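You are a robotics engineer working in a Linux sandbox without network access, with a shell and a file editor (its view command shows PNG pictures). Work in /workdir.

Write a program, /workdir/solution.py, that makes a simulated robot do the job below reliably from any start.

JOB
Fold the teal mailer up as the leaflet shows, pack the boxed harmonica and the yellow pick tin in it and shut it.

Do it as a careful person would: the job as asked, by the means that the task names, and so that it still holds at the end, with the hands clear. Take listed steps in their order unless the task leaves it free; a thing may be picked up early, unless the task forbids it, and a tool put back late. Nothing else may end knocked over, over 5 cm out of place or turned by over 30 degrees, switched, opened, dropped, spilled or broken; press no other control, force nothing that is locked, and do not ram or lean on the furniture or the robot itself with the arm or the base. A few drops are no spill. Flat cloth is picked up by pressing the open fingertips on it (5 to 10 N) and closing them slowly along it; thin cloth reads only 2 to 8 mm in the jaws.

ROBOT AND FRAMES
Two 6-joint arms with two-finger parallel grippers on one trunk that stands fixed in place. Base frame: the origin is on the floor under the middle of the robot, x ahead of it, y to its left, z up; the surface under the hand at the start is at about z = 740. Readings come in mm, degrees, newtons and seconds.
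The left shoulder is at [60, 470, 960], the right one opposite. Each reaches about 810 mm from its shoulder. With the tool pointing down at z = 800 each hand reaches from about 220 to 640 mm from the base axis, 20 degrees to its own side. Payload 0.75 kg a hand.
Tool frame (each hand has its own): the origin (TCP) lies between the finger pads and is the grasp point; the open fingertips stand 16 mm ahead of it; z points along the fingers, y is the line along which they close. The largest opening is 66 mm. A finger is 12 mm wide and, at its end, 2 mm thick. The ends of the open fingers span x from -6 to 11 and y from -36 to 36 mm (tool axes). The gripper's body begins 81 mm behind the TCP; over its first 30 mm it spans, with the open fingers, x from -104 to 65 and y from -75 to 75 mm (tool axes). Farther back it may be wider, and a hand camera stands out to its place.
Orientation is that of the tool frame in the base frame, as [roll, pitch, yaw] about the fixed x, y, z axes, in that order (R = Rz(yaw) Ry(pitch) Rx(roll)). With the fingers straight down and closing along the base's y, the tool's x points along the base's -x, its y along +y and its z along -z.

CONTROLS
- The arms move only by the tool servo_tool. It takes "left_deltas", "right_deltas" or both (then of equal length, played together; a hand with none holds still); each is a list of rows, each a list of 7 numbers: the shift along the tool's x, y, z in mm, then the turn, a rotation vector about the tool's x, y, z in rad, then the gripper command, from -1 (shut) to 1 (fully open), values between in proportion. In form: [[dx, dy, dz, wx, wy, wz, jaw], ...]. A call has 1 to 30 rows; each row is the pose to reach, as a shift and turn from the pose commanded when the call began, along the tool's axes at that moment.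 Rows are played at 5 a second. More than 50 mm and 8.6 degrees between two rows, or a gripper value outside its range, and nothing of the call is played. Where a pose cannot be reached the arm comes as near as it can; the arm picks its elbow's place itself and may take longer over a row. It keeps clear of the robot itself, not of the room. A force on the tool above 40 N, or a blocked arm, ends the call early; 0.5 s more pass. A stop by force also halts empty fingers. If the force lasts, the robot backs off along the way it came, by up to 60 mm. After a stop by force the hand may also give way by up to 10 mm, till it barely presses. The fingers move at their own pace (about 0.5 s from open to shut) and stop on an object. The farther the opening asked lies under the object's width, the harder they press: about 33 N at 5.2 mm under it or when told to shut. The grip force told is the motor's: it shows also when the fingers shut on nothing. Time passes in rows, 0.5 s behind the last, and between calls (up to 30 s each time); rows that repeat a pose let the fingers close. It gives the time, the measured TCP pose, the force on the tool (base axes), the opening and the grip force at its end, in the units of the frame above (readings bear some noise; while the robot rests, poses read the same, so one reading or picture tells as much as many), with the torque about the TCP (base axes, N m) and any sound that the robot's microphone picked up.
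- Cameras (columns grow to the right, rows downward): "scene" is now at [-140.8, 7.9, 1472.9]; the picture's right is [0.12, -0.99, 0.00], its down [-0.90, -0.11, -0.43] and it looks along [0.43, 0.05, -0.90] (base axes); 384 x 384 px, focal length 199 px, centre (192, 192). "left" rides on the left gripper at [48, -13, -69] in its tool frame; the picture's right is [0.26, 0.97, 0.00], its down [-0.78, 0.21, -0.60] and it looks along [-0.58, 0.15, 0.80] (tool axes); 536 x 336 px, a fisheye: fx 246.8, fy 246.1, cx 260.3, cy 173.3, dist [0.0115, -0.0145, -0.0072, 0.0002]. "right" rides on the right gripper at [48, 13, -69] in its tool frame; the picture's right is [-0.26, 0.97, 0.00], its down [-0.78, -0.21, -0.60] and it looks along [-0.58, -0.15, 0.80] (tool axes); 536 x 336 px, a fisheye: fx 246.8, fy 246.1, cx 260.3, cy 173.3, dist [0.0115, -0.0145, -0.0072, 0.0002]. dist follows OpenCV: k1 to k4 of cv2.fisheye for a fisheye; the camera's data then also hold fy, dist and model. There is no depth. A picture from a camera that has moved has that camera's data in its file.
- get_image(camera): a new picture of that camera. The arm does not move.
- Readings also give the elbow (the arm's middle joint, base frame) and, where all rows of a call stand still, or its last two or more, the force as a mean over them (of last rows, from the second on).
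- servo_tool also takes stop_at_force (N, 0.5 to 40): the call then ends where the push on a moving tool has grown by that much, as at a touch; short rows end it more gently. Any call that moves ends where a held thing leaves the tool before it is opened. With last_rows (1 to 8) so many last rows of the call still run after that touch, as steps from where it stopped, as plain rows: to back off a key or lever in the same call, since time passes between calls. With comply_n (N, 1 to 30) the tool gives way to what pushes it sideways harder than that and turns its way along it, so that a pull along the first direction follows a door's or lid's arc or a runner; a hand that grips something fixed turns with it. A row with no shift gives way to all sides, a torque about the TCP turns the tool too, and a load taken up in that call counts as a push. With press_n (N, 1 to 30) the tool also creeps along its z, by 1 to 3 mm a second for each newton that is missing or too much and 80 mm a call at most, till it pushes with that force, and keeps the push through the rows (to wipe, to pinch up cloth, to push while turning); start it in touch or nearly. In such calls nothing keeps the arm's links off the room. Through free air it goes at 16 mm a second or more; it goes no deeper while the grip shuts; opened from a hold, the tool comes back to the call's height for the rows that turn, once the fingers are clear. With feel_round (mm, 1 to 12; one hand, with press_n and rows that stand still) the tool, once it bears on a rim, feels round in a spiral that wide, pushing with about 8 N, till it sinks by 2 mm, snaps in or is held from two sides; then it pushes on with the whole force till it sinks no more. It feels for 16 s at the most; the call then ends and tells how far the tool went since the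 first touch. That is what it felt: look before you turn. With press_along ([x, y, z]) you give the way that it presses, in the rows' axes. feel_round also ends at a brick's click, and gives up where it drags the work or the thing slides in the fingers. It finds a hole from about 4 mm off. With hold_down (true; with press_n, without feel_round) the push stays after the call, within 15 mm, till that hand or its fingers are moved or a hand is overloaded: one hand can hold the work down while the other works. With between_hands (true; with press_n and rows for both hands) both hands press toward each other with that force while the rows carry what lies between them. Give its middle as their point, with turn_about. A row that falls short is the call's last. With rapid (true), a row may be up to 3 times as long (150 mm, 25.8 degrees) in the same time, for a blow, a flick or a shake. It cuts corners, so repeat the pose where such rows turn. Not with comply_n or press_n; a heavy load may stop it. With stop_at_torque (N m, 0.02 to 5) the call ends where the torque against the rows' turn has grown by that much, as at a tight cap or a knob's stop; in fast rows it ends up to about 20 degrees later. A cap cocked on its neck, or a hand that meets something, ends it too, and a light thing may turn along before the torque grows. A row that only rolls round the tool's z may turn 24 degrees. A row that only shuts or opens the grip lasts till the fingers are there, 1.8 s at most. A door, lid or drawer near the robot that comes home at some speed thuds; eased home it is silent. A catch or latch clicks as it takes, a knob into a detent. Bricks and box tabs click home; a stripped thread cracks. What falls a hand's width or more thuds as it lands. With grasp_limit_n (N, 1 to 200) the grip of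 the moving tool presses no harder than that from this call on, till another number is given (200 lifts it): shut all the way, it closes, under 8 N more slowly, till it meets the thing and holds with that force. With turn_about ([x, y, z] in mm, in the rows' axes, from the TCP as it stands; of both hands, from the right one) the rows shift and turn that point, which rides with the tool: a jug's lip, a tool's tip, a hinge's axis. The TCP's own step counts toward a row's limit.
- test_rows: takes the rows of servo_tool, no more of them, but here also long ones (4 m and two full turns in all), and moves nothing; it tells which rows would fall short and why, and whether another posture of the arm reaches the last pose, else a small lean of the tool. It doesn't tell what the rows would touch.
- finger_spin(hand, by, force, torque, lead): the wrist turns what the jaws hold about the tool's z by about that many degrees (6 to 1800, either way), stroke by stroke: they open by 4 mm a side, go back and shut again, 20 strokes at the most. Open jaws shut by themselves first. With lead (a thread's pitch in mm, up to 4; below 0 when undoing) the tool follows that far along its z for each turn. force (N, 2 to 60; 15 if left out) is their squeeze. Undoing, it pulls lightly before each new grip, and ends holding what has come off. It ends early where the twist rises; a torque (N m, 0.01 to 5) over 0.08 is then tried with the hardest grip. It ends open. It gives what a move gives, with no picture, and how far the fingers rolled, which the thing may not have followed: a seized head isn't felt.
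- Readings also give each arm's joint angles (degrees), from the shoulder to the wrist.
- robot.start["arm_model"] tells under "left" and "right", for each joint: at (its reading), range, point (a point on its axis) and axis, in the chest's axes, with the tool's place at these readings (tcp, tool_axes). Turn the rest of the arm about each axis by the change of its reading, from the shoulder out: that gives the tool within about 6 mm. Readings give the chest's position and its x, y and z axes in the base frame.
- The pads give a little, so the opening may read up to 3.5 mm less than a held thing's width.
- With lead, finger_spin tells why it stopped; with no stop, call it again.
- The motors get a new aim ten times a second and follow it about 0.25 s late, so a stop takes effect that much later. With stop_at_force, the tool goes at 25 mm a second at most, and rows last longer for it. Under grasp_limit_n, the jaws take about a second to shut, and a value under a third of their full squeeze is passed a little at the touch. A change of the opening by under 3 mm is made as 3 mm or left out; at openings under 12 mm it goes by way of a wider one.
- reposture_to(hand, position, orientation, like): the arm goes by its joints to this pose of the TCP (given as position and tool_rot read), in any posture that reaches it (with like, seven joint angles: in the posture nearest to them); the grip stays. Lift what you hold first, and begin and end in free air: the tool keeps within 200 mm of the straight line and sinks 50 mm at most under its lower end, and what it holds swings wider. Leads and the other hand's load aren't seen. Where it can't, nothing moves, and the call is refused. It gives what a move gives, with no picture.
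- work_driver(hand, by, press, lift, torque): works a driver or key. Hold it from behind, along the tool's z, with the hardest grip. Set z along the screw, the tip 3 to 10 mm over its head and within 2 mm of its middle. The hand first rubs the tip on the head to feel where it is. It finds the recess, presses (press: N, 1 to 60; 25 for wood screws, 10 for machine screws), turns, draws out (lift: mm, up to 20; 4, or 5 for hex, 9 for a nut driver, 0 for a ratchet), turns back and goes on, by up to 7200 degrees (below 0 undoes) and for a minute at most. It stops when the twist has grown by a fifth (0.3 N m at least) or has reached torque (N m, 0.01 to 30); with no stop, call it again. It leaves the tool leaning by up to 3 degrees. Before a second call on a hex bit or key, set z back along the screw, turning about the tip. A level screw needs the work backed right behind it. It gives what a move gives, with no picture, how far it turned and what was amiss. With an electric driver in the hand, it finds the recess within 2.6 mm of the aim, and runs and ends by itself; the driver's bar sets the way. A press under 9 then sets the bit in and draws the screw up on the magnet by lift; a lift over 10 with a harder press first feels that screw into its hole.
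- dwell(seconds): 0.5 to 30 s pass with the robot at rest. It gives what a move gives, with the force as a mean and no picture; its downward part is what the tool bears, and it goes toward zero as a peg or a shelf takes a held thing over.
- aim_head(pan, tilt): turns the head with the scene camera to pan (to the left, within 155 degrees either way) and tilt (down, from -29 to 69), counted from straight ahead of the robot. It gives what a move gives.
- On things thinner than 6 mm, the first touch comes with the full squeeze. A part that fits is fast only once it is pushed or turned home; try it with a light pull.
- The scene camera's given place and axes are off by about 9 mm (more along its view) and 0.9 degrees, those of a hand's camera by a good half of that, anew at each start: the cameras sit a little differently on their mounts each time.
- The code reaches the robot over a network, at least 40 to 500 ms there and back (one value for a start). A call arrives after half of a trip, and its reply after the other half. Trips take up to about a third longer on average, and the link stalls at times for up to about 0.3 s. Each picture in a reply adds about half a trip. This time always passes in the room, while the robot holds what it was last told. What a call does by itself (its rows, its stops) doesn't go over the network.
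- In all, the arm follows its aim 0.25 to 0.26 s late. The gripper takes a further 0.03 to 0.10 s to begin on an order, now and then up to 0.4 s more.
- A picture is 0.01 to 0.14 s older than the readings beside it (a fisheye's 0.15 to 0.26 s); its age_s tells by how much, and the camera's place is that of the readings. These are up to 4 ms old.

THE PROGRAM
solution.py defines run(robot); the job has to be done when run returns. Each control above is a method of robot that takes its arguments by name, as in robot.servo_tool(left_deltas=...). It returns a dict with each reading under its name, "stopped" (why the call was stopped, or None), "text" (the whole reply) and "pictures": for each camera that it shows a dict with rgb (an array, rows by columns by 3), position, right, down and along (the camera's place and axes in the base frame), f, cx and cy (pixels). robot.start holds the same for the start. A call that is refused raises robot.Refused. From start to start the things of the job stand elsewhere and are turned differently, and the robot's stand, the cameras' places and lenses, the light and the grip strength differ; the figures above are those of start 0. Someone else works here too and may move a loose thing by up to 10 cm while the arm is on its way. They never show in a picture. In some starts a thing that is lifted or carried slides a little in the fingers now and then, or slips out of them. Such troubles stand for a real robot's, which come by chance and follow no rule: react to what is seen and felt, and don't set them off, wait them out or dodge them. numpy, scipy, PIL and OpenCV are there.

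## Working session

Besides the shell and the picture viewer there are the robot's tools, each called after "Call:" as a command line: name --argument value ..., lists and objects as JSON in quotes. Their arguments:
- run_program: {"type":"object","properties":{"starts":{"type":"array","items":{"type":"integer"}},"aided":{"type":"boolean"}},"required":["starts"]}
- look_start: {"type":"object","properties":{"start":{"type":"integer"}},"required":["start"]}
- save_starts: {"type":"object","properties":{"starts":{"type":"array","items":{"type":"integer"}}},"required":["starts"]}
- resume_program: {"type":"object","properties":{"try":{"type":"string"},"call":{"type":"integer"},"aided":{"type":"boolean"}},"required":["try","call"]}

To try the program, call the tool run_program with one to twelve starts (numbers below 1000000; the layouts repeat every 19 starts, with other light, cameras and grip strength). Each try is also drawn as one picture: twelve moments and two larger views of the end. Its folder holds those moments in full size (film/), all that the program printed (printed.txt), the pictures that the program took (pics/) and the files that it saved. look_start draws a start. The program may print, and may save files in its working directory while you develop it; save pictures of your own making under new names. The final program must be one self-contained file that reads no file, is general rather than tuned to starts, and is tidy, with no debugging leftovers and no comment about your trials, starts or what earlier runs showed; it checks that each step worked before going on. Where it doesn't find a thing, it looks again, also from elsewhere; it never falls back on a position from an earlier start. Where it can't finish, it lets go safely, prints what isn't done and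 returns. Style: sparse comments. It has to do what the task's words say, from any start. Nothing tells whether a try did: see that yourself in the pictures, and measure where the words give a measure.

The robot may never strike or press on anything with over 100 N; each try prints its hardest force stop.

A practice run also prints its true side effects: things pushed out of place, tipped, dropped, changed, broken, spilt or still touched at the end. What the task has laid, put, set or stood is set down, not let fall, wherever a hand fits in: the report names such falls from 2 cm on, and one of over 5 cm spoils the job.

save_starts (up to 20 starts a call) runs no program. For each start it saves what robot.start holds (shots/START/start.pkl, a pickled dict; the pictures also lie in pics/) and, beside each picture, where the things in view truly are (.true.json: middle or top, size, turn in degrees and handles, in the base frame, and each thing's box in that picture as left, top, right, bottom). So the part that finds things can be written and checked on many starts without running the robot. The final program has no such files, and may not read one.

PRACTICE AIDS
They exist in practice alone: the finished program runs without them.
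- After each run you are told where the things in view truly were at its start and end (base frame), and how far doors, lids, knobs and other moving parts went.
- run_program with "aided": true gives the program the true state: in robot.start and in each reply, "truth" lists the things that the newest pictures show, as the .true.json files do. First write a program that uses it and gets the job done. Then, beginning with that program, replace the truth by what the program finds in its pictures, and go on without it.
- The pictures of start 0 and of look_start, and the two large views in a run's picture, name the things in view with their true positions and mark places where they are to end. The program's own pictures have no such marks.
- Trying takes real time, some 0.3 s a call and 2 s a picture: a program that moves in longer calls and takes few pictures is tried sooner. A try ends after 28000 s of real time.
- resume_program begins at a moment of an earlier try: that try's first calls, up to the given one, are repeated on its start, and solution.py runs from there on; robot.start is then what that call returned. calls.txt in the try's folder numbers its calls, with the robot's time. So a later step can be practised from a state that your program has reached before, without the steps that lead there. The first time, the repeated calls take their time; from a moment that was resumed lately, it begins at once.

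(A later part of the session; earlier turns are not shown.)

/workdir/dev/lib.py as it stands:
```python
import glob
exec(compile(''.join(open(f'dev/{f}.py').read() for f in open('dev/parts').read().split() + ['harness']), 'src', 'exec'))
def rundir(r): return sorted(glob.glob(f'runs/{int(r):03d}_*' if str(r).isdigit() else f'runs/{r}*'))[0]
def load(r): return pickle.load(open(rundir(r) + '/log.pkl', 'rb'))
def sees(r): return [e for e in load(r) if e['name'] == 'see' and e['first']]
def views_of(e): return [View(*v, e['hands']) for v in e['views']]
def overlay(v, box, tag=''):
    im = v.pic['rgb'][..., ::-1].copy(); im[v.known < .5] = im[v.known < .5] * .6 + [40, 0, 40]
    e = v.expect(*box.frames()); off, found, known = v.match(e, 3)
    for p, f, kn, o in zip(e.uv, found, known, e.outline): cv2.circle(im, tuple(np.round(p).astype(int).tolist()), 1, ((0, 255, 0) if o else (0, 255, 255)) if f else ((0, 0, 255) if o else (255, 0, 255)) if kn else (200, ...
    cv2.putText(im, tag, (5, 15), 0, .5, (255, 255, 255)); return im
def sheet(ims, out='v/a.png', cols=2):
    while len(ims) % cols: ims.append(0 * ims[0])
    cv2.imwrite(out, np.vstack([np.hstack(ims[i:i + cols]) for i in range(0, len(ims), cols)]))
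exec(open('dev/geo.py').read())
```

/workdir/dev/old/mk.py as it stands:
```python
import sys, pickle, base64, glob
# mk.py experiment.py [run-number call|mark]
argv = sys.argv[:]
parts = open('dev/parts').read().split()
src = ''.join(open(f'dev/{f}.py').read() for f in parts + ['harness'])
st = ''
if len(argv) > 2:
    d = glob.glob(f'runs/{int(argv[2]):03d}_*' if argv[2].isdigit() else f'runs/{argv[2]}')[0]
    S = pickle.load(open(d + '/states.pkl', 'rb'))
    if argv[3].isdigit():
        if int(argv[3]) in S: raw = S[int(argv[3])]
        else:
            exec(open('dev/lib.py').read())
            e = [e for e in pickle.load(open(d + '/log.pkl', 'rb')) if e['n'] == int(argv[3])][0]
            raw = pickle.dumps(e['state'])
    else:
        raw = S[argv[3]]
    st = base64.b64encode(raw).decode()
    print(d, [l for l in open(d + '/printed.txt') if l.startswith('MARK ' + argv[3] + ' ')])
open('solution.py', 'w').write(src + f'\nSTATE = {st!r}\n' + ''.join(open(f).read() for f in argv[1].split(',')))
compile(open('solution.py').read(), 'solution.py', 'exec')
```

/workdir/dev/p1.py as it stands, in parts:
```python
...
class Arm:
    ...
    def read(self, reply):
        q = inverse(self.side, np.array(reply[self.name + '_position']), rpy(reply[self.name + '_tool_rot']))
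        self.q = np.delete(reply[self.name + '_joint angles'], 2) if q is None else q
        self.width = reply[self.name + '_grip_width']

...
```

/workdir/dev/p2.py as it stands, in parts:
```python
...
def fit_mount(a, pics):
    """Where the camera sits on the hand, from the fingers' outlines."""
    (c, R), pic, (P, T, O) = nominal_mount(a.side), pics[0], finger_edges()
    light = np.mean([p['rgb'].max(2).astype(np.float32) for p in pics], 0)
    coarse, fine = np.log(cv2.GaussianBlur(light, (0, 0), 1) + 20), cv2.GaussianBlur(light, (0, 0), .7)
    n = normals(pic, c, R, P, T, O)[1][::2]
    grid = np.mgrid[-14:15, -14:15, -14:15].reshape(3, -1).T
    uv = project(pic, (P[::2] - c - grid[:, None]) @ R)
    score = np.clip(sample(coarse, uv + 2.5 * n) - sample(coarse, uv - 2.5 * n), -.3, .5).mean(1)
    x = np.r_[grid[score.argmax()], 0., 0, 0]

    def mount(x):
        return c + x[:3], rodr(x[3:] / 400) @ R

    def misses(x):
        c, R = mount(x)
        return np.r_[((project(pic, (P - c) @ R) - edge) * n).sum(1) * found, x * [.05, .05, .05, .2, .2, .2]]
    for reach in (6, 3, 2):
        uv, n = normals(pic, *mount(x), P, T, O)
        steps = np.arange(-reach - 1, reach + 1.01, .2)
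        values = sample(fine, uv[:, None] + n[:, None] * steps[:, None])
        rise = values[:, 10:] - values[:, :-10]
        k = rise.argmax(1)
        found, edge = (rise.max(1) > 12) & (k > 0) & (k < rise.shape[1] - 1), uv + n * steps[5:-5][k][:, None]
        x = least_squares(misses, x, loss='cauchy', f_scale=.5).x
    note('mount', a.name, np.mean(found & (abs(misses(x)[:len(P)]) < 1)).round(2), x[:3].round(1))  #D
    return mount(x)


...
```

```bash
cd /workdir && sed -n 380,700p dev/p3.py
```

```text
            if b.box.fold['back'] < least:
                right_back(b, a, to)
                inspect(b, a, ASIDE, 'back')
        roll_side(b, a)
    press_top(b, a)
    for name in (*family(outer), a.name + ' front ear', a.name + ' back ear'):
        b.loose.pop(name, None)
        b.box.fold[name] = 90
    b.loose.update(front=(84, 96), back=(81, 96))
    b.box.fold['back'] = 89
    inspect(b, a, ASIDE)


# The lid's flaps

def fold_tuck(b):
    """Bends the tuck flap, and with it the lid backward, which makes room for packing."""
    a = b.left

    def grip(lid, tuck, gap=SHUT):
        return at(b, a, (0, 54, 30), lean(65, 0, 90), gap, frame=b.box.upright('tuck', lid=lid, tuck=tuck))
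    take(b, b.right, 'front', (380, 0, -10))
    b.loose.update(lid=(-25, 25), tuck=(-10, 100))
    inspect(b, a, ASIDE, 'lid', 'tuck')
    if b.box.fold['tuck'] < 45:
        w = grip(b.box.fold['lid'], b.box.fold['tuck'], 40)
        b.swing({a: w.back(60)}, hold=0)
        b.reach(a, w.back(30))
        b.go(a, w, step=12)
        b.go(a, w.but(gap=SHUT), hold=3)
        check(1 < a.width < 12, 'the tuck flap is not in the jaws')
        b.go(a, grip(-15, 20), grip(-29, 50), grip(-29, 80), grip(-29, 108), turn=3.5, hold=12)
        b.go(a, grip(-24, 85), grip(-15, 60), turn=4, hold=1)
        b.go(a, grip(-15, 60, 24), hold=2)
        b.go(a, grip(-15, 60, 24).back(60), step=15)
        b.box.fold.update(lid=-9, tuck=58)
        inspect(b, a, ASIDE, 'lid', 'tuck')
        check(b.box.fold['tuck'] > 45, 'the tuck flap does not stay bent')
    b.loose.update(lid=(-20, 10), tuck=(40, 76))


def turn_wing(b, a):
    """Pinches the wing and turns it about its crease as far as the wrist goes."""
    def grip(deg, gap=SHUT):
        G = rot(Z, deg)
        return at(b, a, [0, 77, 58] + 37 * G @ Y, G @ lean(36, 0, -90), gap, frame=b.box.upright('lid'))
    now = b.box.fold[a.name + ' wing']
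    b.swing({a: grip(now, 40).back(70)}, hold=0)
    b.reach(a, grip(now, 40).back(36))
    b.go(a, grip(now, 40), step=12)
    b.go(a, grip(now), hold=3)
    check(1 < a.width < 12, 'the wing is not in the jaws')
    b.go(a, *map(grip, np.linspace(now, 85, 8)), turn=4, hold=1)
    b.go(a, *map(grip, np.linspace(85, 51, 4)), hold=1)
    b.go(a, grip(51, 24), hold=2)
    b.go(a, grip(51, 24).back(55), step=15)
    b.box.fold[a.name + ' wing'] = 44


def press_wing(b, a):
    """The front finger sweeps the wing round while the rear one backs the lid."""
    def tip(deg):
        x, y = [0, 77] + 38 * np.array([-sin(deg), cos(deg)]) + 3 * np.array([cos(deg), sin(deg)])
        rear = np.interp(deg, [115, 145, 162], [9, 5, 1])
        return at(b, a, (x, y, 58), lean(55, 0, -90), rear - x, -1, frame=b.box.upright('lid'))
    now = b.box.fold[a.name + ' wing'] - 20
    b.swing({a: tip(now).back(45)})
    b.settle(a, 2)
    b.go(a, tip(now), step=12)
    b.go(a, *map(tip, np.linspace(now, 162, 14)), step=5, hold=27)
    b.go(a, *map(tip, range(150, 69, -10)), step=8)
    b.go(a, tip(70).back(60))
    b.box.fold[a.name + ' wing'] = 94


def fold_wing(b, a):
    take(b, b.other(a), 'front' if a is b.left else 'side', (380, 0, -10 * a.side))
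    wing = a.name + ' wing'
    b.loose[wing] = -15, 115
    inspect(b, a, ASIDE, wing)
    if b.box.fold[wing] < 28:
        turn_wing(b, a)
        inspect(b, a, ASIDE, wing)
        check(b.box.fold[wing] > 28, 'the wing does not stay bent')
    if b.box.fold[wing] < 87:
        press_wing(b, a)
        inspect(b, a, ASIDE, wing)
        check(b.box.fold[wing] > 87, 'the wing does not stay in')
    b.loose[wing] = 80, 112


# Packing and shutting

def set_out(b):
    """Leaves the mailer where both hands reach into it and round it."""
    goal = np.array([305, -32, -30])
    for more in range(5):
        if norm((goal - b.box.at) * [1, 1, 2.5]) < 12 + 3 * more and not b.holder:
            return
        take(b, b.left, 'side', goal)
        survey(b)
    raise Trouble('the mailer does not stay where it is put')


def above(a, spot, height):
    return Pose(np.r_[spot[:2], TABLE + height], lean(5 * a.side, 0, -90 * a.side))


def find(b, thing):
    """The nearer hand, the thing's place (x, y, yaw) and that hand's view of it from above."""
    def glimpses():
        yield b.first_view
        for a in b.arms:
            for x, y in ((330, 290), (400, 380), (260, 200)):
                b.swing({a: above(a, (x, y * a.side), 230)}, hold=2)
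                yield b.view(a)
            b.swing({a: parked(a)}, hold=0)
        yield b.view()
    for view in glimpses():
        score, spot = locate(thing, view, (185, -470), (560, 520))
        note('glimpse', round(score, 2), spot)  #D
        a = b.left if spot[1] > b.box.at[1] else b.right
        for _ in range(3 * (score > .35)):
            b.swing({a: above(a, spot, 150)}, hold=2)
            view, guess = b.view(a), spot
            score, spot = locate(thing, view, guess[:2] - 140, guess[:2] + 140)
            note('hover', round(score, 2), spot)  #D
            if score < .5:
                break
            if norm((spot - guess)[:2]) < 25:
                return a, spot, view
    raise Trouble(f'the {thing.name} is not to be seen')


def pick(b, a, thing, spot, view, spin):
    """Grips the thing by two of its sides, with the hand spun so that its low parts stay over the bare table."""
    def merit(w):
        P = np.array([(x, y, 0) for x in (-25, 0, 25) for y in (-80, -60, 60, 80)]
                     + [(x, y, 0) for x in (60, 80) for y in (-30, 0, 30)]) @ w.R.T + w.p
        bare = sample(np.maximum(view.warm, 1 - view.known), view.pixels(P)).sum()
        return min(a.ease(w, w.back(60)), 10) + bare - angle(w.R, tool(spin)) / 60

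    def pose(turn):
        return Pose(np.r_[spot[:2], TABLE + 5], tool(turn + spot[2] * (thing is HARMONICA)))
    turn = max(range(0, 360, 180 if thing is HARMONICA else 15), key=lambda turn: merit(pose(turn)))
    b.swing({a: pose(turn).back(50)}, hold=2)
    guess, (score, spot) = spot, locate(thing, b.view(a), spot[:2] - 40, spot[:2] + 40)
    note('close', round(score, 2), spot, 'turn', turn)  #D
    spot[2] = guess[2] + (spot[2] - guess[2] + 90) % 180 - 90
    check(score > .5 and norm((spot - guess)[:2]) < 20, f'the {thing.name} has been moved')
    b.reach(a, pose(turn).back(28), 1.6)
    b.reach(a, pose(turn), 1.6, step=10)
    b.go(a, pose(turn).but(gap=SHUT), hold=4, grasp_limit_n=16)


def nudge(b, a):
    """Pushes the harmonica against the back wall, which leaves room for the tin."""
    def tips(x, z, gap=24):
        return at(b, a, (x, 0, z), lean(0, -12, -180), gap)
    b.swing({a: tips(-24, 80)}, hold=0)
    b.go(a, tips(-16, 40), tips(-10, 15), tips(11, 15), step=7, hold=3)
    b.go(a, tips(-10, 20), tips(-24, 80), step=12)


def put_in(b, a, thing, spot, view):
    """Carries the thing low over the table, lifts it over the side wall and sets it down under the leaning lid."""
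    if thing is HARMONICA:
        spin, route = -90, [(-15, 185, 32, 10), (-28, 160, 90, 24), (-24, 0, 85, 24), (3, 0, 50, 24), (20, 0, 22, 24),
                            (23, 0, 13, 22)]
    else:
        spin, route = -180, [(28, 180, 30, 0), (-12, 135, 80, 8), (-24, 0, 78, 8), (-19, 0, 40, 3), (-17, 0, 8, 0)]
    route = [at(b, a, p, lean(0, -tilt, spin)) for *p, tilt in route]
    pick(b, a, thing, spot, view, b.box.at[2] + a.side * spin)
    check(abs(a.width - thing.width) < 6, f'the {thing.name} is not in the jaws')
    source, b.lifted = a.goal, (a, thing)

    def holds():
        check(a.width > 10, f'the {thing.name} has slipped out of the jaws')
    try:
        b.go(a, source.back(25), step=10, hold=1)
        holds()
        b.swing({a: route[0]}, hold=0)
        holds()
        b.go(a, route[1])
        b.reach(a, route[2], 1.6)
        holds()
        b.go(a, *route[3:], step=8, hold=1)
    except Trouble:
        if a.width > 10:
            put_back(b, a, route, source)
        raise
    b.go(a, route[-1].but(gap=thing.width + 8), hold=3, grasp_limit_n=200)
    b.go(a, *[w.but(gap=thing.width + 8) for w in route[-2:1:-1]], step=10)
    if thing is HARMONICA:
        nudge(b, a)


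def put_back(b, a, route, source):
    a.aim, a.goal = a.q, a.pose().but(gap=SHUT)
    passed = np.argmin([norm(w.p - a.goal.p) for w in (source, *route)])
    for w in (*route[:passed][::-1], source.back(25)):
        b.swing({a: w})
    b.go(a, source.back(3), step=8, hold=2)


def lies_inside(b, a, thing):
    b.swing({a: at(b, a, (-38, 10, 120), lean(0, -15, -90), OPEN)}, hold=2)
    view = see(b, [a], far=8)[0]
    score, spot = locate(thing, view, b.box.at[:2] - 60, b.box.at[:2] + 60, TABLE + 2 * CARD)
    x, y, _ = b.box.local(np.r_[spot[:2], TABLE])
    note('inside', thing.name, round(score, 2), round(x), round(y), round(spot[2] - b.box.at[2]))  #D
    inside = score > .3 and abs(x) < 45 and abs(y) < 70
    if inside and thing is HARMONICA and x < 24:
        nudge(b, a)
    b.go(a, at(b, a, (-30, 140, 120), lean(0, -15, -90), OPEN))
    b.swing({a: parked(a)})
    return inside


def pack(b, thing):
    set_out(b)
    if b.lifted[1] is not thing or not lies_inside(b, *b.lifted):
        a, spot, view = find(b, thing)
        put_in(b, a, thing, spot, view)
        check(lies_inside(b, a, thing), f'the {thing.name} is not in the mailer')


def shut_lid(b):
    """One hand backs the mailer; the other steers the tuck flap in behind the front wall and presses the lid down."""
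    a, o, R = b.left, b.right, lean(14, -20, -90)

    def on_lid(lid, short=0):
        return [53.5, 12, 62.6] + (103.9 - short) * rot(Y, -lid) @ Z

    def steer(lid, tuck):
        """The front fingertip on the tuck flap and the rear one, where it can reach, on the lid."""
        out, across = rot(Y, -lid) @ X, rot(Y, -lid - tuck) @ Z
        front = on_lid(lid) + 40 * across + CARD * np.cross(Y, across)
        gap = ((on_lid(lid) - front) @ out + CARD) / (R[:, 1] @ out)
        return at(b, a, front, R, np.clip(gap, 24, OPEN), -1, np.clip(lid / 50, 0, 1) * np.array([1, 0, -1.5]))

    def press(lid, ahead=4, force=2):
        """The rear fingertip on the lid, with the front one lifted clear of the wall."""
        return at(b, a, on_lid(lid, 51) + CARD * rot(Y, -lid) @ X, lean(14, ahead, -90), OPEN, 1, -force * Z)

    def stop(x, y, z):
        return at(b, o, (x, y, z), lean(0, 54, 0), 56)
    b.loose.update(lid=(-20, 96), tuck=(40, 125))
    survey(b)
    set_out(b)
    b.swing({o: stop(100, 60, 100)}, hold=0)
    b.reach(o, stop(74, 0, 48))
    b.go(o, stop(54, 0, 42), step=5, hold=2)
    inspect(b, a, ASIDE, 'lid', 'tuck')
    lid, tuck, ahead = b.box.fold['lid'], b.box.fold['tuck'], b.box.base()[0][:, 0]
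    b.swing({a: steer(lid, tuck).back(40)}, hold=0)
    b.reach(a, steer(lid, tuck).back(10), 1.6)
    lag = 0 * Z
    for k in ((lid + 3, tuck + 4), (8, 68), (22, 82), (33, 96), (40, 106), (45, 112), (50, 116), (55, 116), (60, 114),
              (64, 111)):
        backed = o.pose().p
        b.go(a, steer(*k).moved(lag), step=5, hold=1)
        lag = np.clip(.5 * lag - .5 * a.error(), -6, 6)
        b.box.at += ahead * (ahead @ (o.pose().p - backed))
    b.go(a, press(64, -8), press(67, 0), step=4)
    b.go(a, *map(press, (72, 80, 88)), press(90, force=8), step=4, hold=4)
    b.box.fold.update(lid=90, tuck=90)
    b.go(a, press(88, force=0), press(88, force=0).back(70))
    b.go(o, stop(76, 0, 52), stop(100, 60, 100))
    survey(b, 'lid')
    check(b.box.fold['lid'] > 85, 'the lid does not stay shut')


def retreat(b):
    """Lets go, draws each hand back along its fingers and lifts it."""
    b.holder = None
    for a in b.arms:
        w = a.pose().but(gap=min(a.width + 22, OPEN))
        a.aim, a.goal = a.q, w
        with suppress(Trouble):
            b.go(a, w, hold=2, grasp_limit_n=200)
        for back, up in ((18, 0), (16, 6), (8, 20), (0, 25)):
            w = a.goal.back(back).moved(up * Z)
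            with suppress(Trouble):
                b.swing({a: w if a.ease(w) > 0 else a.goal.moved(18 * Z)}, hold=0)
    for a in b.arms:
        with suppress(Trouble):
            b.swing({a: parked(a)})


def plan(b):
    return [('find the mailer', calibrate), ('raise the front wall', raise_front), ('raise the back wall', raise_back),
            *[(f'fold the {a.name} ears in', fold_ears, a) for a in b.arms],
            *[(f'raise, roll and lock the {a.name} side wall', lock_side, a) for a in b.arms[::-1]],
            ('bend the tuck flap', fold_tuck), *[(f'bend the {a.name} wing', fold_wing, a) for a in b.arms],
            *[(f'pack the {thing.name}', pack, thing) for thing in (HARMONICA, TIN)], ('shut the lid', shut_lid)]


def attempt(b, what, step, *arguments):
    for again in range(6):
        try:
            if again and b.box:
                survey(b, *b.loose)
            step(b, *arguments)
            return True
        except Trouble as why:
            print(f'Trying to {what}: {why}')
            retreat(b)
    return False


def run(robot):
    b = Bot(robot)
    steps = plan(b)
    for i, step in enumerate(steps):
        if not attempt(b, *step):
            print('Not done:', '; '.join(what for what, *_ in steps[i:]))
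            return
    print('The mailer is folded, packed and shut.')
```

```bash
cd /workdir && cat dev/mk.py; cat dev/tr.sh; cat dev/dry.py; ls dev; ls runs | tail -30
```

```text
# mk.py [-r run step | -c run call] [-l last] [-e extra.py] | final
import sys, pickle, base64, glob
argv = sys.argv[1:]
src = ''.join(open(f'dev/{f}.py').read() for f in open('dev/parts').read().split())
if argv == ['final']:
    src = ''.join(l for l in src.splitlines(True) if not l.rstrip().endswith('#D'))
else:
    src += open('dev/harness.py').read(); raw = b''
    def opt(k, n=1): return argv[argv.index(k) + 1:argv.index(k) + 1 + n] if k in argv else None
    if opt('-r') or opt('-c'):
        exec(open('dev/lib.py').read())
        r, k = opt('-r', 2) or opt('-c', 2); d = rundir(r); S = pickle.load(open(d + '/states.pkl', 'rb'))
        if opt('-r'): n, raw = S[int(k)]
        else:
            n = int(k); e = [e for e in load(r) if e['n'] == n and 'state' in e][0]
            raw = pickle.dumps(dict(e['state'], first_view=pickle.loads(S[max(S)][1])['first_view']))
        print('resume', d, 'call', n)
    src += f'\nSTATE = {base64.b64encode(raw).decode()!r}\n'
    if opt('-l'): src += f'LAST = {opt("-l")[0]}\n'
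    if opt('-e'): src += open(opt('-e')[0]).read()
compile(src, 'solution.py', 'exec'); open('solution.py', 'w').write(src)
# tr.sh run from to : trace lines between two calls
awk -v a=$2 -v b=$3 '/^[0-9]/{n=$1} n>=a && n<=b' runs/$1/trace.txt | grep -v ' pic [a-z]*$' | sed -E "s/TEXT //; s/'stops so far[^']*',? ?//; s/\[\]//; s/; the commanded pose.*//; s/ \(the readings.*//; s/ (harm|tin)=[^ ]*/${4:+&}/g" | cut -c1-190
# dry.py 'code' : runs steps without the robot and reports what comes near
exec(open('dev/lib.py').read())
class Fake: start = pickle.load(open('shots/4/start.pkl', 'rb'))
b = Bot(Fake); b.n = 0; b.box = Box((334, 8, 9))
ROWS = []; LIM = 6; FING = False; SEEN = {}; QUIET = False
def play(s, paths, **kw):
    s.n += 1; near = {}
    n = len(next(iter(paths.values())))
    for i in range(n):
        for a, path in paths.items():
            q, w = path[i]
            if abs(q - a.aim).max() > 25: near['JUMP'] = round(abs(q - a.aim).max())
            a.aim = a.q = q; a.goal = w; a.width = max(w.gap, getattr(s, 'thick', 3))
        if QUIET or i % 3 and i != n - 1: continue
        for a in paths:
            o = s.other(a).goal
            for k, v in clear(a.name, *a.goal[:3], s.box, None, o[:3], lim=LIM).items():
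                if k == 'JOINT': near[k] = v
                elif FING or k[0] != 'f' or '/o' in k or 'plate' in k or 'BASKET' in k: near[a.name[0] + ':' + k] = min(v, near.get(a.name[0] + ':' + k, 99))
    if kw.get('grasp_limit_n') == 7: s.clicks += 2
    ROWS.append((copy.deepcopy(s.box), [a.goal[:3] for a in s.arms]))
    f = sys._getframe(1)
    while f.f_code.co_name in ('play', 'swing', 'follow', 'go', 'reach', 'both', 'look_from', 'inspect'): f = f.f_back
    if near: print(s.n, f'{f.f_code.co_name}:{f.f_lineno}', ''.join(a.name[0] for a in paths), n, near)
Bot.play = play
def see(b, arms, *changed, far=16):
    f = sys._getframe(1)
    if f.f_code.co_name == 'pry': b.box.fold[f.f_locals['name']] += 11
    return [None]
def locate(thing, view, *a):
    b.thick = thing.width
    return 1, np.array([*b.box.at] if len(a) > 2 else SPOTS[thing.name], float)
SPOTS = {'harmonica': (400, 360, 30), 'pick tin': (335, -280, 0)}
class FV: warm = known = np.ones((9, 9)); pixels = staticmethod(lambda P: P[:, :2] * 0)
Bot.view = lambda s, a=None: FV
def pic(*ns, **kw): cv2.imwrite('v/d.png', np.vstack([draw(ROWS[n - 1][0], ROWS[n - 1][1], **kw) for n in ns]))
def put(a, w): a.goal = w; a.aim = a.q = a.joints(w)
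for a in b.arms: put(a, parked(a))
Arm.error = lambda s: np.zeros(3)
def steps(lo, hi):
    global QUIET
    for i, (what, f, *args) in enumerate(plan(b)):
        if 0 < i <= hi:
            QUIET = i < lo; b.thick = 3
            if not QUIET: print('==', i, what)
            f(b, *args)
exec(sys.argv[1])
dry.py
geo.py
harness.py
lib.py
mk.py
mont.py
old
opt.py
ov.py
p1.py
p2.py
p3.py
parts
pv.py
tacc.py
tcal.py
tr.sh
tsee.py
052_start4
053_start4
054_start10
054_start4
055_start14
055_start3
056_start3
057_start3
058_start1
058_start10
058_start14
058_start8
059_start20
059_start21
059_start22
059_start24
059_start27
059_start35
060_start26
060_start27
060_start31
060_start35
061_start19
061_start23
061_start25
061_start28
061_start30
061_start32
061_start36
061_start37
```

```bash
cd /workdir && cp -r dev dev_bak_061 && python3 - <<'E'
s=open('dev/p2.py').read()
old="""    light = np.mean([p['rgb'].max(2).astype(np.float32) for p in pics], 0)
    coarse, fine = np.log(cv2.GaussianBlur(light, (0, 0), 1) + 20), cv2.GaussianBlur(light, (0, 0), .7)
"""
new="""    rgb = np.array([cv2.GaussianBlur(p['rgb'].astype(np.float32), (0, 0), .7) for p in pics])
    light, colour = rgb.max(3).mean(0), np.ptp(rgb, axis=3).mean(0)
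    coarse, fine = np.log(colour + 20), .5 * light + colour
"""
assert old in s
open('dev/p2.py','w').write(s.replace(old,new))
E
cat dev/tcal.py; cat dev/lib.py; cat dev/harness.py; python3 dev/tcal.py 061_start32 061_start37 061_start19
```

```text
# tcal.py RUN... : reruns the calibration on logged pictures
exec(open('dev/lib.py').read())
def replay(r):
    L = load(r); ents = [e for e in L if e['name'] == 'get_image'][:15]
    st = [e for e in L if 'state' in e][0]['state']
    b = Bot.__new__(Bot); b.__dict__.update(copy.deepcopy(st)); it = iter(ents)
    b.call = lambda name, **k: next(it)['r']; b.swing = lambda *a, **k: None
    return b, ents
if __name__ == '__main__':
    for r in sys.argv[1:]:
        b, ents = replay(r); TRACE.clear()
        try: calibrate(b)
        except Trouble as e: print(e)
        print(r, *[' '.join(t.split()) for t in TRACE], sep='\n')
import glob
exec(compile(''.join(open(f'dev/{f}.py').read() for f in open('dev/parts').read().split() + ['harness']), 'src', 'exec'))
def rundir(r): return sorted(glob.glob(f'runs/{int(r):03d}_*' if str(r).isdigit() else f'runs/{r}*'))[0]
def load(r): return pickle.load(open(rundir(r) + '/log.pkl', 'rb'))
def sees(r): return [e for e in load(r) if e['name'] == 'see' and e['first']]
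def views_of(e): return [View(*v, e['hands']) for v in e['views']]
def overlay(v, box, tag=''):
    im = v.pic['rgb'][..., ::-1].copy(); im[v.known < .5] = im[v.known < .5] * .6 + [40, 0, 40]
    e = v.expect(*box.frames()); off, found, known = v.match(e, 3)
    for p, f, kn, o in zip(e.uv, found, known, e.outline): cv2.circle(im, tuple(np.round(p).astype(int).tolist()), 1, ((0, 255, 0) if o else (0, 255, 255)) if f else ((0, 0, 255) if o else (255, 0, 255)) if kn else (200, 200, 200), -1)
    cv2.putText(im, tag, (5, 15), 0, .5, (255, 255, 255)); return im
def sheet(ims, out='v/a.png', cols=2):
    while len(ims) % cols: ims.append(0 * ims[0])
    cv2.imwrite(out, np.vstack([np.hstack(ims[i:i + cols]) for i in range(0, len(ims), cols)]))
exec(open('dev/geo.py').read())

import base64, copy, pickle, sys, types, io, time, traceback
np.set_printoptions(suppress=True, linewidth=220, precision=1)
LOG, TRACE, STATES, SHOWN = [], [], {}, {}
SHORT = {'front wall': 'F', 'back wall': 'B', 'lid': 'lid', 'tuck flap': 'tuck'}
LONG = {'F': 'front', 'B': 'back', 'lid': 'lid', 'tuck': 'tuck'}
for _s in SIDE:
    for _n, _m, _k in (('front ear', 'front ear', 'fe'), ('back ear', 'back ear', 'be'), ('outer wall', 'outer', 'o'), ('wall top', 'top', 't'), ('inner wall', 'inner', 'i'), ('lid wing', 'wing', 'w')):
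        SHORT[f'{_s} {_n}'] = _s[0].upper() + _k; LONG[_s[0].upper() + _k] = f'{_s} {_m}'
SN = {v: k for k, v in LONG.items()}
def truth(r):
    T = {}
    for t in r.get('truth') or []:
        n = t['name'].replace('teal mailer ', '')
        if n in SHORT: T[SHORT[n]] = t['now']
        elif n == 'teal mailer': T['box'] = (*t['centre'][:2], t['yaw'] + 90, t['centre'][2] - 741, t['tilt'])
        elif n == 'shirt basket': T['BASKET'] = (*t['centre'][:2], t['yaw'])
        elif n[:6] in ('boxed ', 'yellow'): T['harm' if n[0] == 'b' else 'tin'] = (*t['centre'], t['yaw'], t.get('tilt', 0))
    return T
def fmt(v, sep=','): return sep.join(str(int(x)) for x in np.round(np.atleast_1d(v)))
def note(*a): TRACE.append('   # ' + ' '.join(map(str, a)))
def seen(b, box, views, names, far, found, sought, denied):
    T = getattr(b, 'T', {})
    note('see', len(views), f'far{far} {found:.0f}/{sought:.0f}-{denied}', fmt(box.at), 'jump', fmt(box.at - b.box.at), ('err ' + fmt(box.at - T['box'][:3])) if 'box' in T else '',
         *[f'{"*" * (k in names)}{SN[k]}={box.fold[k]:.0f}' + (f'({T[SN[k]]:.0f})' if SN[k] in T else '') for k in b.loose if k in names or abs(box.fold[k] - T.get(SN[k], box.fold[k])) > 3])
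    LOG.append(dict(n=b.n, name='see', prior=copy.deepcopy(b.box), box=copy.deepcopy(box), loose=dict(b.loose), names=list(names), first=not (LOG[-1]['name'] == 'see'), far=far, found=found, sought=sought, T=dict(T),
                    views=[(v.pic, v.c, v.R) for v in views] if LOG[-1]['name'] != 'see' else None, hands=[a.pose() for a in b.arms]))
def state(b): return {k: v for k, v in b.__dict__.items() if k != 'robot'}
_plain_call = Bot.call
def _call(s, name, **kw):
    s.n = getattr(s, 'n', 0) + 1
    s.flush()
    r = _plain_call(s, name, **kw)
    f = sys._getframe(1)
    while f.f_code.co_name in ('play', 'swing', 'follow', 'go', 'reach', 'picture', 'view', 'both', '<listcomp>', 'look_from', 'see', 'inspect'): f = f.f_back
    s.T = {**getattr(s, 'T', {}), **truth(r)}
    LOG.append(dict(n=s.n, name=name, kw=kw, r=r, state=copy.deepcopy({k: v for k, v in state(s).items() if k != 'first_view'})))
    T = {k: v for k, v in s.T.items() if np.abs(np.subtract(v, SHOWN.get(k, 0))).max() > .9}
    SHOWN.update(T)
    line = f'{s.n} {f.f_code.co_name}:{f.f_lineno}'
    if name == 'get_image': line += ' pic ' + kw['camera']
    else:
        for a in s.arms:
            if a.name + '_deltas' in kw:
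                a.read(r); G, t = s.box.base() if s.box else (np.eye(3), 0 * Z)
                line += f' {a.name[0]}{len(kw[a.name + "_deltas"])}:{fmt((a.pose().p - t) @ G)}' + (f' e{fmt(a.error() @ G)}' if len(kw[a.name + '_deltas']) < 30 else '') + f' w{a.width:.1f}'
    extra = [l for l in r['text'].split('\n') if not l.startswith(('time_s', 'left_', 'right_', 'chest', 'head', 'left joints', 'right joints', 'taken'))]
    TRACE.append(line + ''.join(f' {k}={fmt(v, "/")}' for k, v in sorted(T.items())) + (f' TEXT {extra}' if extra else ''))
    return r
def _flush(s):
    if TRACE and __name__ != '__main__': open('trace.txt', 'a').write('\n'.join(TRACE) + '\n'); TRACE.clear()
Bot.call, Bot.flush = _call, _flush
_m = types.ModuleType('devmod'); sys.modules['devmod'] = _m
for _n in ('Arm', 'Box', 'Pose', 'View', 'Thing'): globals()[_n].__module__ = 'devmod'; setattr(_m, _n, globals()[_n])
def resume(robot):
    b = Bot.__new__(Bot)
    b.__dict__.update(pickle.loads(base64.b64decode(STATE)))
    b.robot = robot
    if b.first_view: v = b.first_view; b.first_view = View(v.pic, v.c, v.R); b.first_view.known = v.known
    if 'left_position' in robot.start:
        for a in b.arms: a.read(robot.start)
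    return b
_plain_retreat = retreat
def retreat(b):
    note('TROUBLE', sys.exc_info()[1]); print(' at call', b.n); _plain_retreat(b)
LAST = 99
def main(b):
    steps = plan(b)
    for b.step in range(getattr(b, 'step', 0), min(len(steps), LAST + 1)):
        STATES[b.step] = getattr(b, 'n', 0), pickle.dumps(state(b))
        TRACE.append(f'== {b.step} {steps[b.step][0]} (after call {STATES[b.step][0]})')
        if not attempt(b, *steps[b.step]): print('GAVE UP', b.step); return
    print('END')
def run(robot):
    b = resume(robot) if STATE else Bot(robot)
    try: main(b)
    except Exception: print(traceback.format_exc()[-700:])
    finally:
        b.flush(); pickle.dump(LOG, open('log.pkl', 'wb')); pickle.dump(STATES, open('states.pkl', 'wb'))
061_start32
# mount left 1.0 [ 4. 2.5 -6.5]
# mount right 1.0 [ 1.4 2.2 -9.4]
# cal 14 0.58 [240. -12. 27.] [266.7 -3.1 27.7 0.1 0.1 -1. 1.1 0.2 -0.5 -0. 2.7 -1.8 -0.8 -0.2 -0.4 1.3 1.5 0.7 0. -2.7 -1.7]
061_start37
# mount left 1.0 [-2.4 7.4 4.9]
# mount right 1.0 [ 1.9 2.9 -1.6]
# cal 14 0.72 [292. 40. 33.] [325. 43.5 32. -1.1 0.4 -0.4 2.1 -0.1 -2.8 0.1 -0.7 2.1 0.7 0.3 -0.5 -3. -0.7 0.1 -0.1 0.7 -3. ]
061_start19
# mount left 1.0 [ 0.2 -1.2 -4. ]
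# mount right 1.0 [-0.1 1.8 -2.2]
# cal 14 0.52 [324. 16. 15.] [289. -2.7 16.8 -1. 0.1 -0.1 3.4 -0.3 -1.6 0.1 0.1 2.1 0.1 0.3 0. -1.5 0.6 0.9 -0.1 -0.1 1.6]
```

```bash
cd /workdir && grep -E '==|TROUBLE' runs/061_start32/trace.txt | cut -c1-200; grep -E '==|TROUBLE' runs/061_start28/trace.txt | cut -c1-200; grep -E '==|TROUBLE' runs/061_start37/trace.txt | cut -c1-200
```

```text
== 0 find the mailer (after call 0)
   # TROUBLE the pictures of the blank disagree
   # TROUBLE the pictures of the blank disagree
   # TROUBLE the pictures of the blank disagree
   # TROUBLE the pictures of the blank disagree
   # TROUBLE the pictures of the blank disagree
== 1 raise the front wall (after call 246)
   # TROUBLE stopped in row 6 (right hand): the force on the tool passed its limit at 41 N (the readings are from after the stop); the commanded pose is now the measured one
   # TROUBLE stopped in row 4 (right hand): the force on the tool passed its limit at 40 N (the readings are from after the stop); the commanded pose is now the measured one
   # TROUBLE stopped in row 4 (right hand): the force on the tool passed its limit at 40 N (the readings are from after the stop); the commanded pose is now the measured one
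   # TROUBLE stopped in row 6 (right hand): the force on the tool passed its limit at 41 N (the readings are from after the stop); the commanded pose is now the measured one
   # TROUBLE stopped in row 7 (right hand): the force on the tool passed its limit at 40 N (the readings are from after the stop); the commanded pose is now the measured one
   # TROUBLE stopped in row 7 (right hand): the force on the tool passed its limit at 40 N (the readings are from after the stop); the commanded pose is now the measured one
== 0 find the mailer (after call 0)
== 1 raise the front wall (after call 31)
== 2 raise the back wall (after call 112)
   # TROUBLE stopped in row 6 (left hand): the force on the tool passed its limit at 41 N (the readings are from after the stop); the commanded pose is now the measured one
   # TROUBLE stopped in row 6 (left hand): the force on the tool passed its limit at 41 N (the readings are from after the stop); the commanded pose is now the measured one
== 3 fold the left ears in (after call 206)
== 4 fold the right ears in (after call 248)
== 5 raise, roll and lock the right side wall (after call 289)
== 6 raise, roll and lock the left side wall (after call 333)
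== 7 bend the tuck flap (after call 387)
== 8 bend the left wing (after call 406)
== 9 bend the right wing (after call 431)
== 10 pack the harmonica (after call 467)
== 11 pack the pick tin (after call 505)
== 12 shut the lid (after call 528)
== 0 find the mailer (after call 0)
== 1 raise the front wall (after call 32)
   # TROUBLE the blank does not follow the fingers
== 2 raise the back wall (after call 232)
== 3 fold the left ears in (after call 272)
== 4 fold the right ears in (after call 309)
== 5 raise, roll and lock the right side wall (after call 348)
== 6 raise, roll and lock the left side wall (after call 397)
== 7 bend the tuck flap (after call 451)
== 8 bend the left wing (after call 473)
   # TROUBLE stopped in row 3 (right hand): the force on the tool passed its limit at 40 N (the readings are from after the stop); the commanded pose is now the measured one
== 9 bend the right wing (after call 529)
== 10 pack the harmonica (after call 568)
== 11 pack the pick tin (after call 606)
   # TROUBLE the pick tin has been moved
   # TROUBLE stopped in row 8 (right hand): the force on the tool passed its limit at 53 N (the readings are from after the stop); the commanded pose is now the measured one
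   # TROUBLE the mailer does not look as it should
   # TROUBLE the mailer does not look as it should
   # TROUBLE the mailer does not look as it should
   # TROUBLE the mailer does not look as it should
```

```bash
cd /workdir && grep -n 'pry' runs/061_start32/trace.txt | head -14 | cut -c1-170; echo; grep 'pry' runs/061_start28/trace.txt | cut -c1-170 | head -40; echo; grep -h 'pry' runs/060_start*/trace.txt runs/061_start{19,23,25,30,36}/trace.txt | grep -v ' pic ' | cut -c1-110 | awk '{print}' | head -120
```

```text
349:314 pry:1075 r3:-90,-30,18 e-1,0,2 w66.0
353:318 pry:1076 r9:-90,-31,17 e-9,-1,6 w66.0 TEXT ['stops so far: 1, the hardest at 41 N', 'stopped in row 6 (right hand): the force on the tool passed its limit at 41 N
383:340 pry:1075 r3:-89,-32,17 e0,-2,2 w66.0 TEXT ['stops so far: 1, the hardest at 41 N']
387:344 pry:1076 r9:-89,-32,17 e-9,-2,7 w66.0 TEXT ['stops so far: 2, the hardest at 41 N', 'stopped in row 4 (right hand): the force on the tool passed its limit at 40 N
417:366 pry:1075 r3:-91,-29,18 e-2,1,3 w66.0 TEXT ['stops so far: 2, the hardest at 41 N']
421:370 pry:1076 r9:-91,-29,17 e-11,1,7 w66.0 TEXT ['stops so far: 3, the hardest at 41 N', 'stopped in row 4 (right hand): the force on the tool passed its limit at 40 N
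451:392 pry:1075 r3:-87,-31,18 e2,-1,3 w66.0 TEXT ['stops so far: 3, the hardest at 41 N']
455:396 pry:1076 r9:-87,-32,17 e-7,-2,7 w66.0 TEXT ['stops so far: 4, the hardest at 41 N', 'stopped in row 6 (right hand): the force on the tool passed its limit at 41 N
485:418 pry:1075 r3:-87,-30,17 e3,0,2 w66.0 TEXT ['stops so far: 4, the hardest at 41 N']
489:422 pry:1076 r9:-87,-31,17 e-6,-1,7 w66.0 TEXT ['stops so far: 5, the hardest at 41 N', 'stopped in row 7 (right hand): the force on the tool passed its limit at 40 N
519:444 pry:1075 r3:-87,-31,18 e2,-1,3 w66.0 TEXT ['stops so far: 5, the hardest at 41 N']
523:448 pry:1076 r9:-87,-32,17 e-7,-2,7 w66.0 TEXT ['stops so far: 6, the hardest at 41 N', 'stopped in row 7 (right hand): the force on the tool passed its limit at 40 N

94 pry:1075 r3:-90,-29,13 e-1,1,-2 w65.9
96 pry:1076 r9:-76,-31,12 e4,-1,2 w65.9 box=340/-14/44/0/0
97 pry:1078 r22:-69,-31,42 e4,-1,2 w65.9 F=30
98 pry:1079 r8:-97,-30,53 e-1,0,-2 w65.9 F=10
99 pry:1080 pic right
121 pry:1075 l3:84,116,27 e-2,1,-2 w65.6
124 pry:1076 l9:88,112,27 e2,5,2 w65.6 TEXT ['stops so far: 1, the hardest at 41 N', 'stopped in row 6 (left hand): the force on the tool passed its limit at 41 N (the re
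151 pry:1075 l3:86,117,29 e0,1,-1 w65.6 TEXT ['stops so far: 1, the hardest at 41 N']
152 pry:1076 l9:87,115,27 e1,8,2 w65.6 TEXT ['stops so far: 2, the hardest at 41 N', 'stopped in row 6 (left hand): the force on the tool passed its limit at 41 N (the re
176 pry:1075 l3:89,116,30 e3,0,0 w65.6 TEXT ['stops so far: 2, the hardest at 41 N']
180 pry:1076 l9:89,107,27 e3,0,3 w65.9 box=343/-15/44/0/0 TEXT ['stops so far: 2, the hardest at 41 N']
181 pry:1078 l22:89,88,58 e3,-12,10 w65.6 Lbe=3 box=344/-15/43/0/0 TEXT ['stops so far: 2, the hardest at 41 N']
182 pry:1079 l8:86,122,69 e0,0,-1 w65.6 TEXT ['stops so far: 2, the hardest at 41 N']
183 pry:1080 pic left
184 pry:1075 l3:88,115,30 e2,0,0 w65.6 TEXT ['stops so far: 2, the hardest at 41 N']
185 pry:1076 l9:89,97,31 e3,-9,6 w65.9 Lbe=20 TEXT ['stops so far: 2, the hardest at 41 N']
186 pry:1078 l22:89,89,58 e3,-11,9 w65.6 Lbe=50 TEXT ['stops so far: 2, the hardest at 41 N']
187 pry:1079 l8:88,123,69 e2,1,-1 w65.6 Lbe=22 TEXT ['stops so far: 2, the hardest at 41 N']
188 pry:1080 pic left

116 pry:1075 l3:-91,31,14 e-1,1,-1 w66.0
118 pry:1076 l9:-78,32,13 e2,2,3 w66.0 box=347/6/-45/0/0
119 pry:1078 l22:-70,32,41 e2,2,2 w66.0 F=27 box=347/5/-46/0/0
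120 pry:1079 l8:-95,30,55 e1,0,0 w66.0 F=8
144 pry:1075 r3:86,-116,30 e0,0,0 w66.0
145 pry:1076 r9:88,-107,26 e2,0,1 w66.0 box=348/5/-46/0/0
146 pry:1078 r22:90,-86,59 e4,14,11 w66.0 Rbe=3 box=349/5/-45/0/0
147 pry:1079 r8:85,-123,69 e-1,-1,-1 w66.0
149 pry:1075 r3:85,-116,30 e-1,-1,0 w66.0
150 pry:1076 r9:89,-98,29 e3,9,5 w66.0 Rbe=18
151 pry:1078 r22:89,-88,57 e3,12,9 w66.0 Rbe=49
152 pry:1079 r8:85,-122,70 e-1,0,0 w66.0 Rbe=22
95 pry:1075 l3:-90,30,12 e0,0,-3 w65.5
97 pry:1076 l9:-77,31,13 e3,1,3 w65.9 box=336/6/-44/0/0
98 pry:1078 l22:-70,31,41 e3,1,2 w65.9 F=29 box=337/5/-44/0/0
99 pry:1079 l8:-94,31,55 e2,1,0 w65.5 F=9
123 pry:1075 r3:87,-116,32 e1,-1,2 w65.9
125 pry:1076 r9:88,-114,26 e2,-8,1 w65.5 TEXT ['stops so far: 1, the hardest at 40 N', 'stopped in row 6 (righ
152 pry:1075 r3:85,-114,31 e-1,1,1 w65.9 TEXT ['stops so far: 1, the hardest at 40 N']
153 pry:1076 r9:89,-105,26 e3,1,1 w65.9 box=337/5/-44/0/0 TEXT ['stops so far: 1, the hardest at 40 N']
154 pry:1078 r22:92,-91,60 e6,9,11 w65.9 Rbe=41 box=339/6/-43/0/0 TEXT ['stops so far: 1, the hardest at 40 N'
155 pry:1079 r8:84,-122,71 e-2,0,1 w65.9 Rbe=18 TEXT ['stops so far: 1, the hardest at 40 N']
63 pry:1075 r3:-90,-29,13 e0,1,-2 w65.8
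66 pry:1076 r9:-78,-30,11 e2,0,1 w66.1 box=348/-26/43/0/0
67 pry:1078 r22:-69,-31,43 e3,-1,4 w66.1 F=32
68 pry:1079 r8:-96,-30,56 e0,0,1 w65.8 F=11
90 pry:1075 l3:87,116,29 e1,0,-1 w65.8
91 pry:1076 l9:89,107,26 e3,0,1 w66.1 box=349/-27/43/0/0
92 pry:1078 l22:89,88,65 e3,-12,17 w66.1 Lbe=49 box=351/-28/43/0/0
93 pry:1079 l8:87,120,69 e1,-3,-1 w65.8 Lbe=23
59 pry:1075 l3:-90,30,15 e-1,0,0 w65.6
60 pry:1076 l9:-77,32,11 e3,2,1 w66.0 box=341/14/-43/0/0
61 pry:1078 l22:-68,32,43 e4,2,3 w66.0 F=31 box=342/13/-43/0/0
62 pry:1079 l8:-96,30,55 e0,0,0 w65.6 F=10
84 pry:1075 r3:83,-115,30 e-3,1,0 w66.0
86 pry:1076 r9:88,-107,25 e2,0,0 w66.0 box=344/16/-43/0/0
87 pry:1078 r22:89,-90,62 e3,10,14 w66.0 Rbe=48 box=345/16/-43/0/0
88 pry:1079 r8:87,-120,70 e1,3,0 w66.0 Rbe=21
93 pry:1075 r3:-91,-32,11 e-2,-2,-4 w65.9
95 pry:1076 r9:-81,-32,11 e-1,-2,1 w66.1
96 pry:1078 r22:-69,-32,42 e4,-2,3 w66.0 F=30 box=347/-9/44/0/0
97 pry:1079 r8:-94,-28,55 e2,2,0 w65.9 F=10
122 pry:1075 l3:86,118,28 e0,2,-2 w65.8
124 pry:1076 l9:87,116,26 e1,9,2 w65.8 TEXT ['stops so far: 1, the hardest at 42 N', 'stopped in row 6 (left h
150 pry:1075 l3:85,113,32 e-1,-3,2 w65.8 TEXT ['stops so far: 1, the hardest at 42 N']
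153 pry:1076 l9:90,106,26 e4,-1,2 w66.0 box=350/-8/44/0/0 TEXT ['stops so far: 1, the hardest at 42 N']
154 pry:1078 l22:92,92,59 e6,-9,11 w66.0 Lbe=41 box=351/-9/43/0/0 TEXT ['stops so far: 1, the hardest at 42 N'
155 pry:1079 l8:85,122,71 e-1,-1,1 w65.8 Lbe=19 TEXT ['stops so far: 1, the hardest at 42 N']
97 pry:1075 r3:-89,-31,15 e1,-1,0 w66.0
98 pry:1076 r9:-76,-33,13 e5,-3,3 w66.0 box=350/-19/43/0/0
99 pry:1078 r22:-68,-33,40 e5,-3,1 w66.0 F=28 box=351/-18/43/0/0
100 pry:1079 r8:-97,-31,53 e0,-1,-2 w66.0 F=9
121 pry:1075 l3:86,115,30 e0,0,0 w65.8
122 pry:1076 l9:88,106,27 e2,-1,2 w66.0 box=352/-19/43/0/0
123 pry:1078 l22:90,91,60 e4,-9,12 w66.0 Lbe=43 box=353/-20/42/0/0
124 pry:1079 l8:86,123,69 e0,1,-1 w65.8 Lbe=19
141 pry:1075 r3:-90,-30,15 e-1,0,-1 w66.0
142 pry:1076 r9:-79,-32,12 e1,-2,2 w66.0 box=334/-5/45/0/0
143 pry:1078 r22:-69,-33,43 e3,-3,4 w66.0 F=31 box=335/-4/46/0/0
144 pry:1079 r8:-96,-32,55 e1,-2,0 w66.0 F=10
168 pry:1075 l3:85,116,30 e-1,0,0 w66.0
169 pry:1076 l9:87,106,26 e1,0,1 w66.0 box=335/-5/46/0/0
170 pry:1078 l22:89,86,59 e3,-14,11 w66.0 Lbe=3 box=337/-6/45/0/0
171 pry:1079 l8:85,122,69 e-1,0,-1 w66.0
173 pry:1075 l3:84,117,28 e-2,2,-2 w66.0
175 pry:1076 l9:89,96,29 e3,-11,5 w66.0 Lbe=19
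176 pry:1078 l22:90,88,57 e4,-12,9 w66.0 Lbe=50
177 pry:1079 l8:84,121,70 e-2,-2,0 w66.0 Lbe=22
94 pry:1075 l3:-89,30,14 e0,0,-1 w65.7
95 pry:1076 l9:-77,31,11 e3,1,1 w65.9 box=347/16/-44/0/0
96 pry:1078 l22:-67,32,43 e5,2,4 w65.9 F=32 box=348/15/-45/0/0
97 pry:1079 l8:-96,30,55 e0,0,0 w65.7 F=10
119 pry:1075 r3:85,-114,30 e-1,1,0 w65.9
120 pry:1076 r9:90,-105,26 e4,1,2 w65.9 Rbe=2 box=351/17/-44/0/0
121 pry:1078 r22:90,-88,62 e4,12,14 w65.9 Rbe=47 box=352/17/-43/0/0
122 pry:1079 r8:85,-121,70 e-1,1,0 w65.9 Rbe=20
64 pry:1075 l3:-89,30,15 e0,0,0 w66.0
65 pry:1076 l9:-77,30,12 e3,0,2 w66.0 box=343/16/-45/0/0
66 pry:1078 l22:-68,30,42 e4,0,3 w66.0 F=30 box=343/15/-45/0/0
67 pry:1079 l8:-96,29,54 e0,-1,-1 w66.0 F=9
89 pry:1075 r3:82,-113,31 e-4,2,1 w66.0
92 pry:1076 r9:89,-106,26 e3,1,1 w66.0 box=345/16/-45/0/0
93 pry:1078 r22:89,-89,63 e3,11,15 w66.0 Rbe=47 box=346/17/-45/0/0
94 pry:1079 r8:87,-123,70 e1,0,1 w66.0 Rbe=20
```

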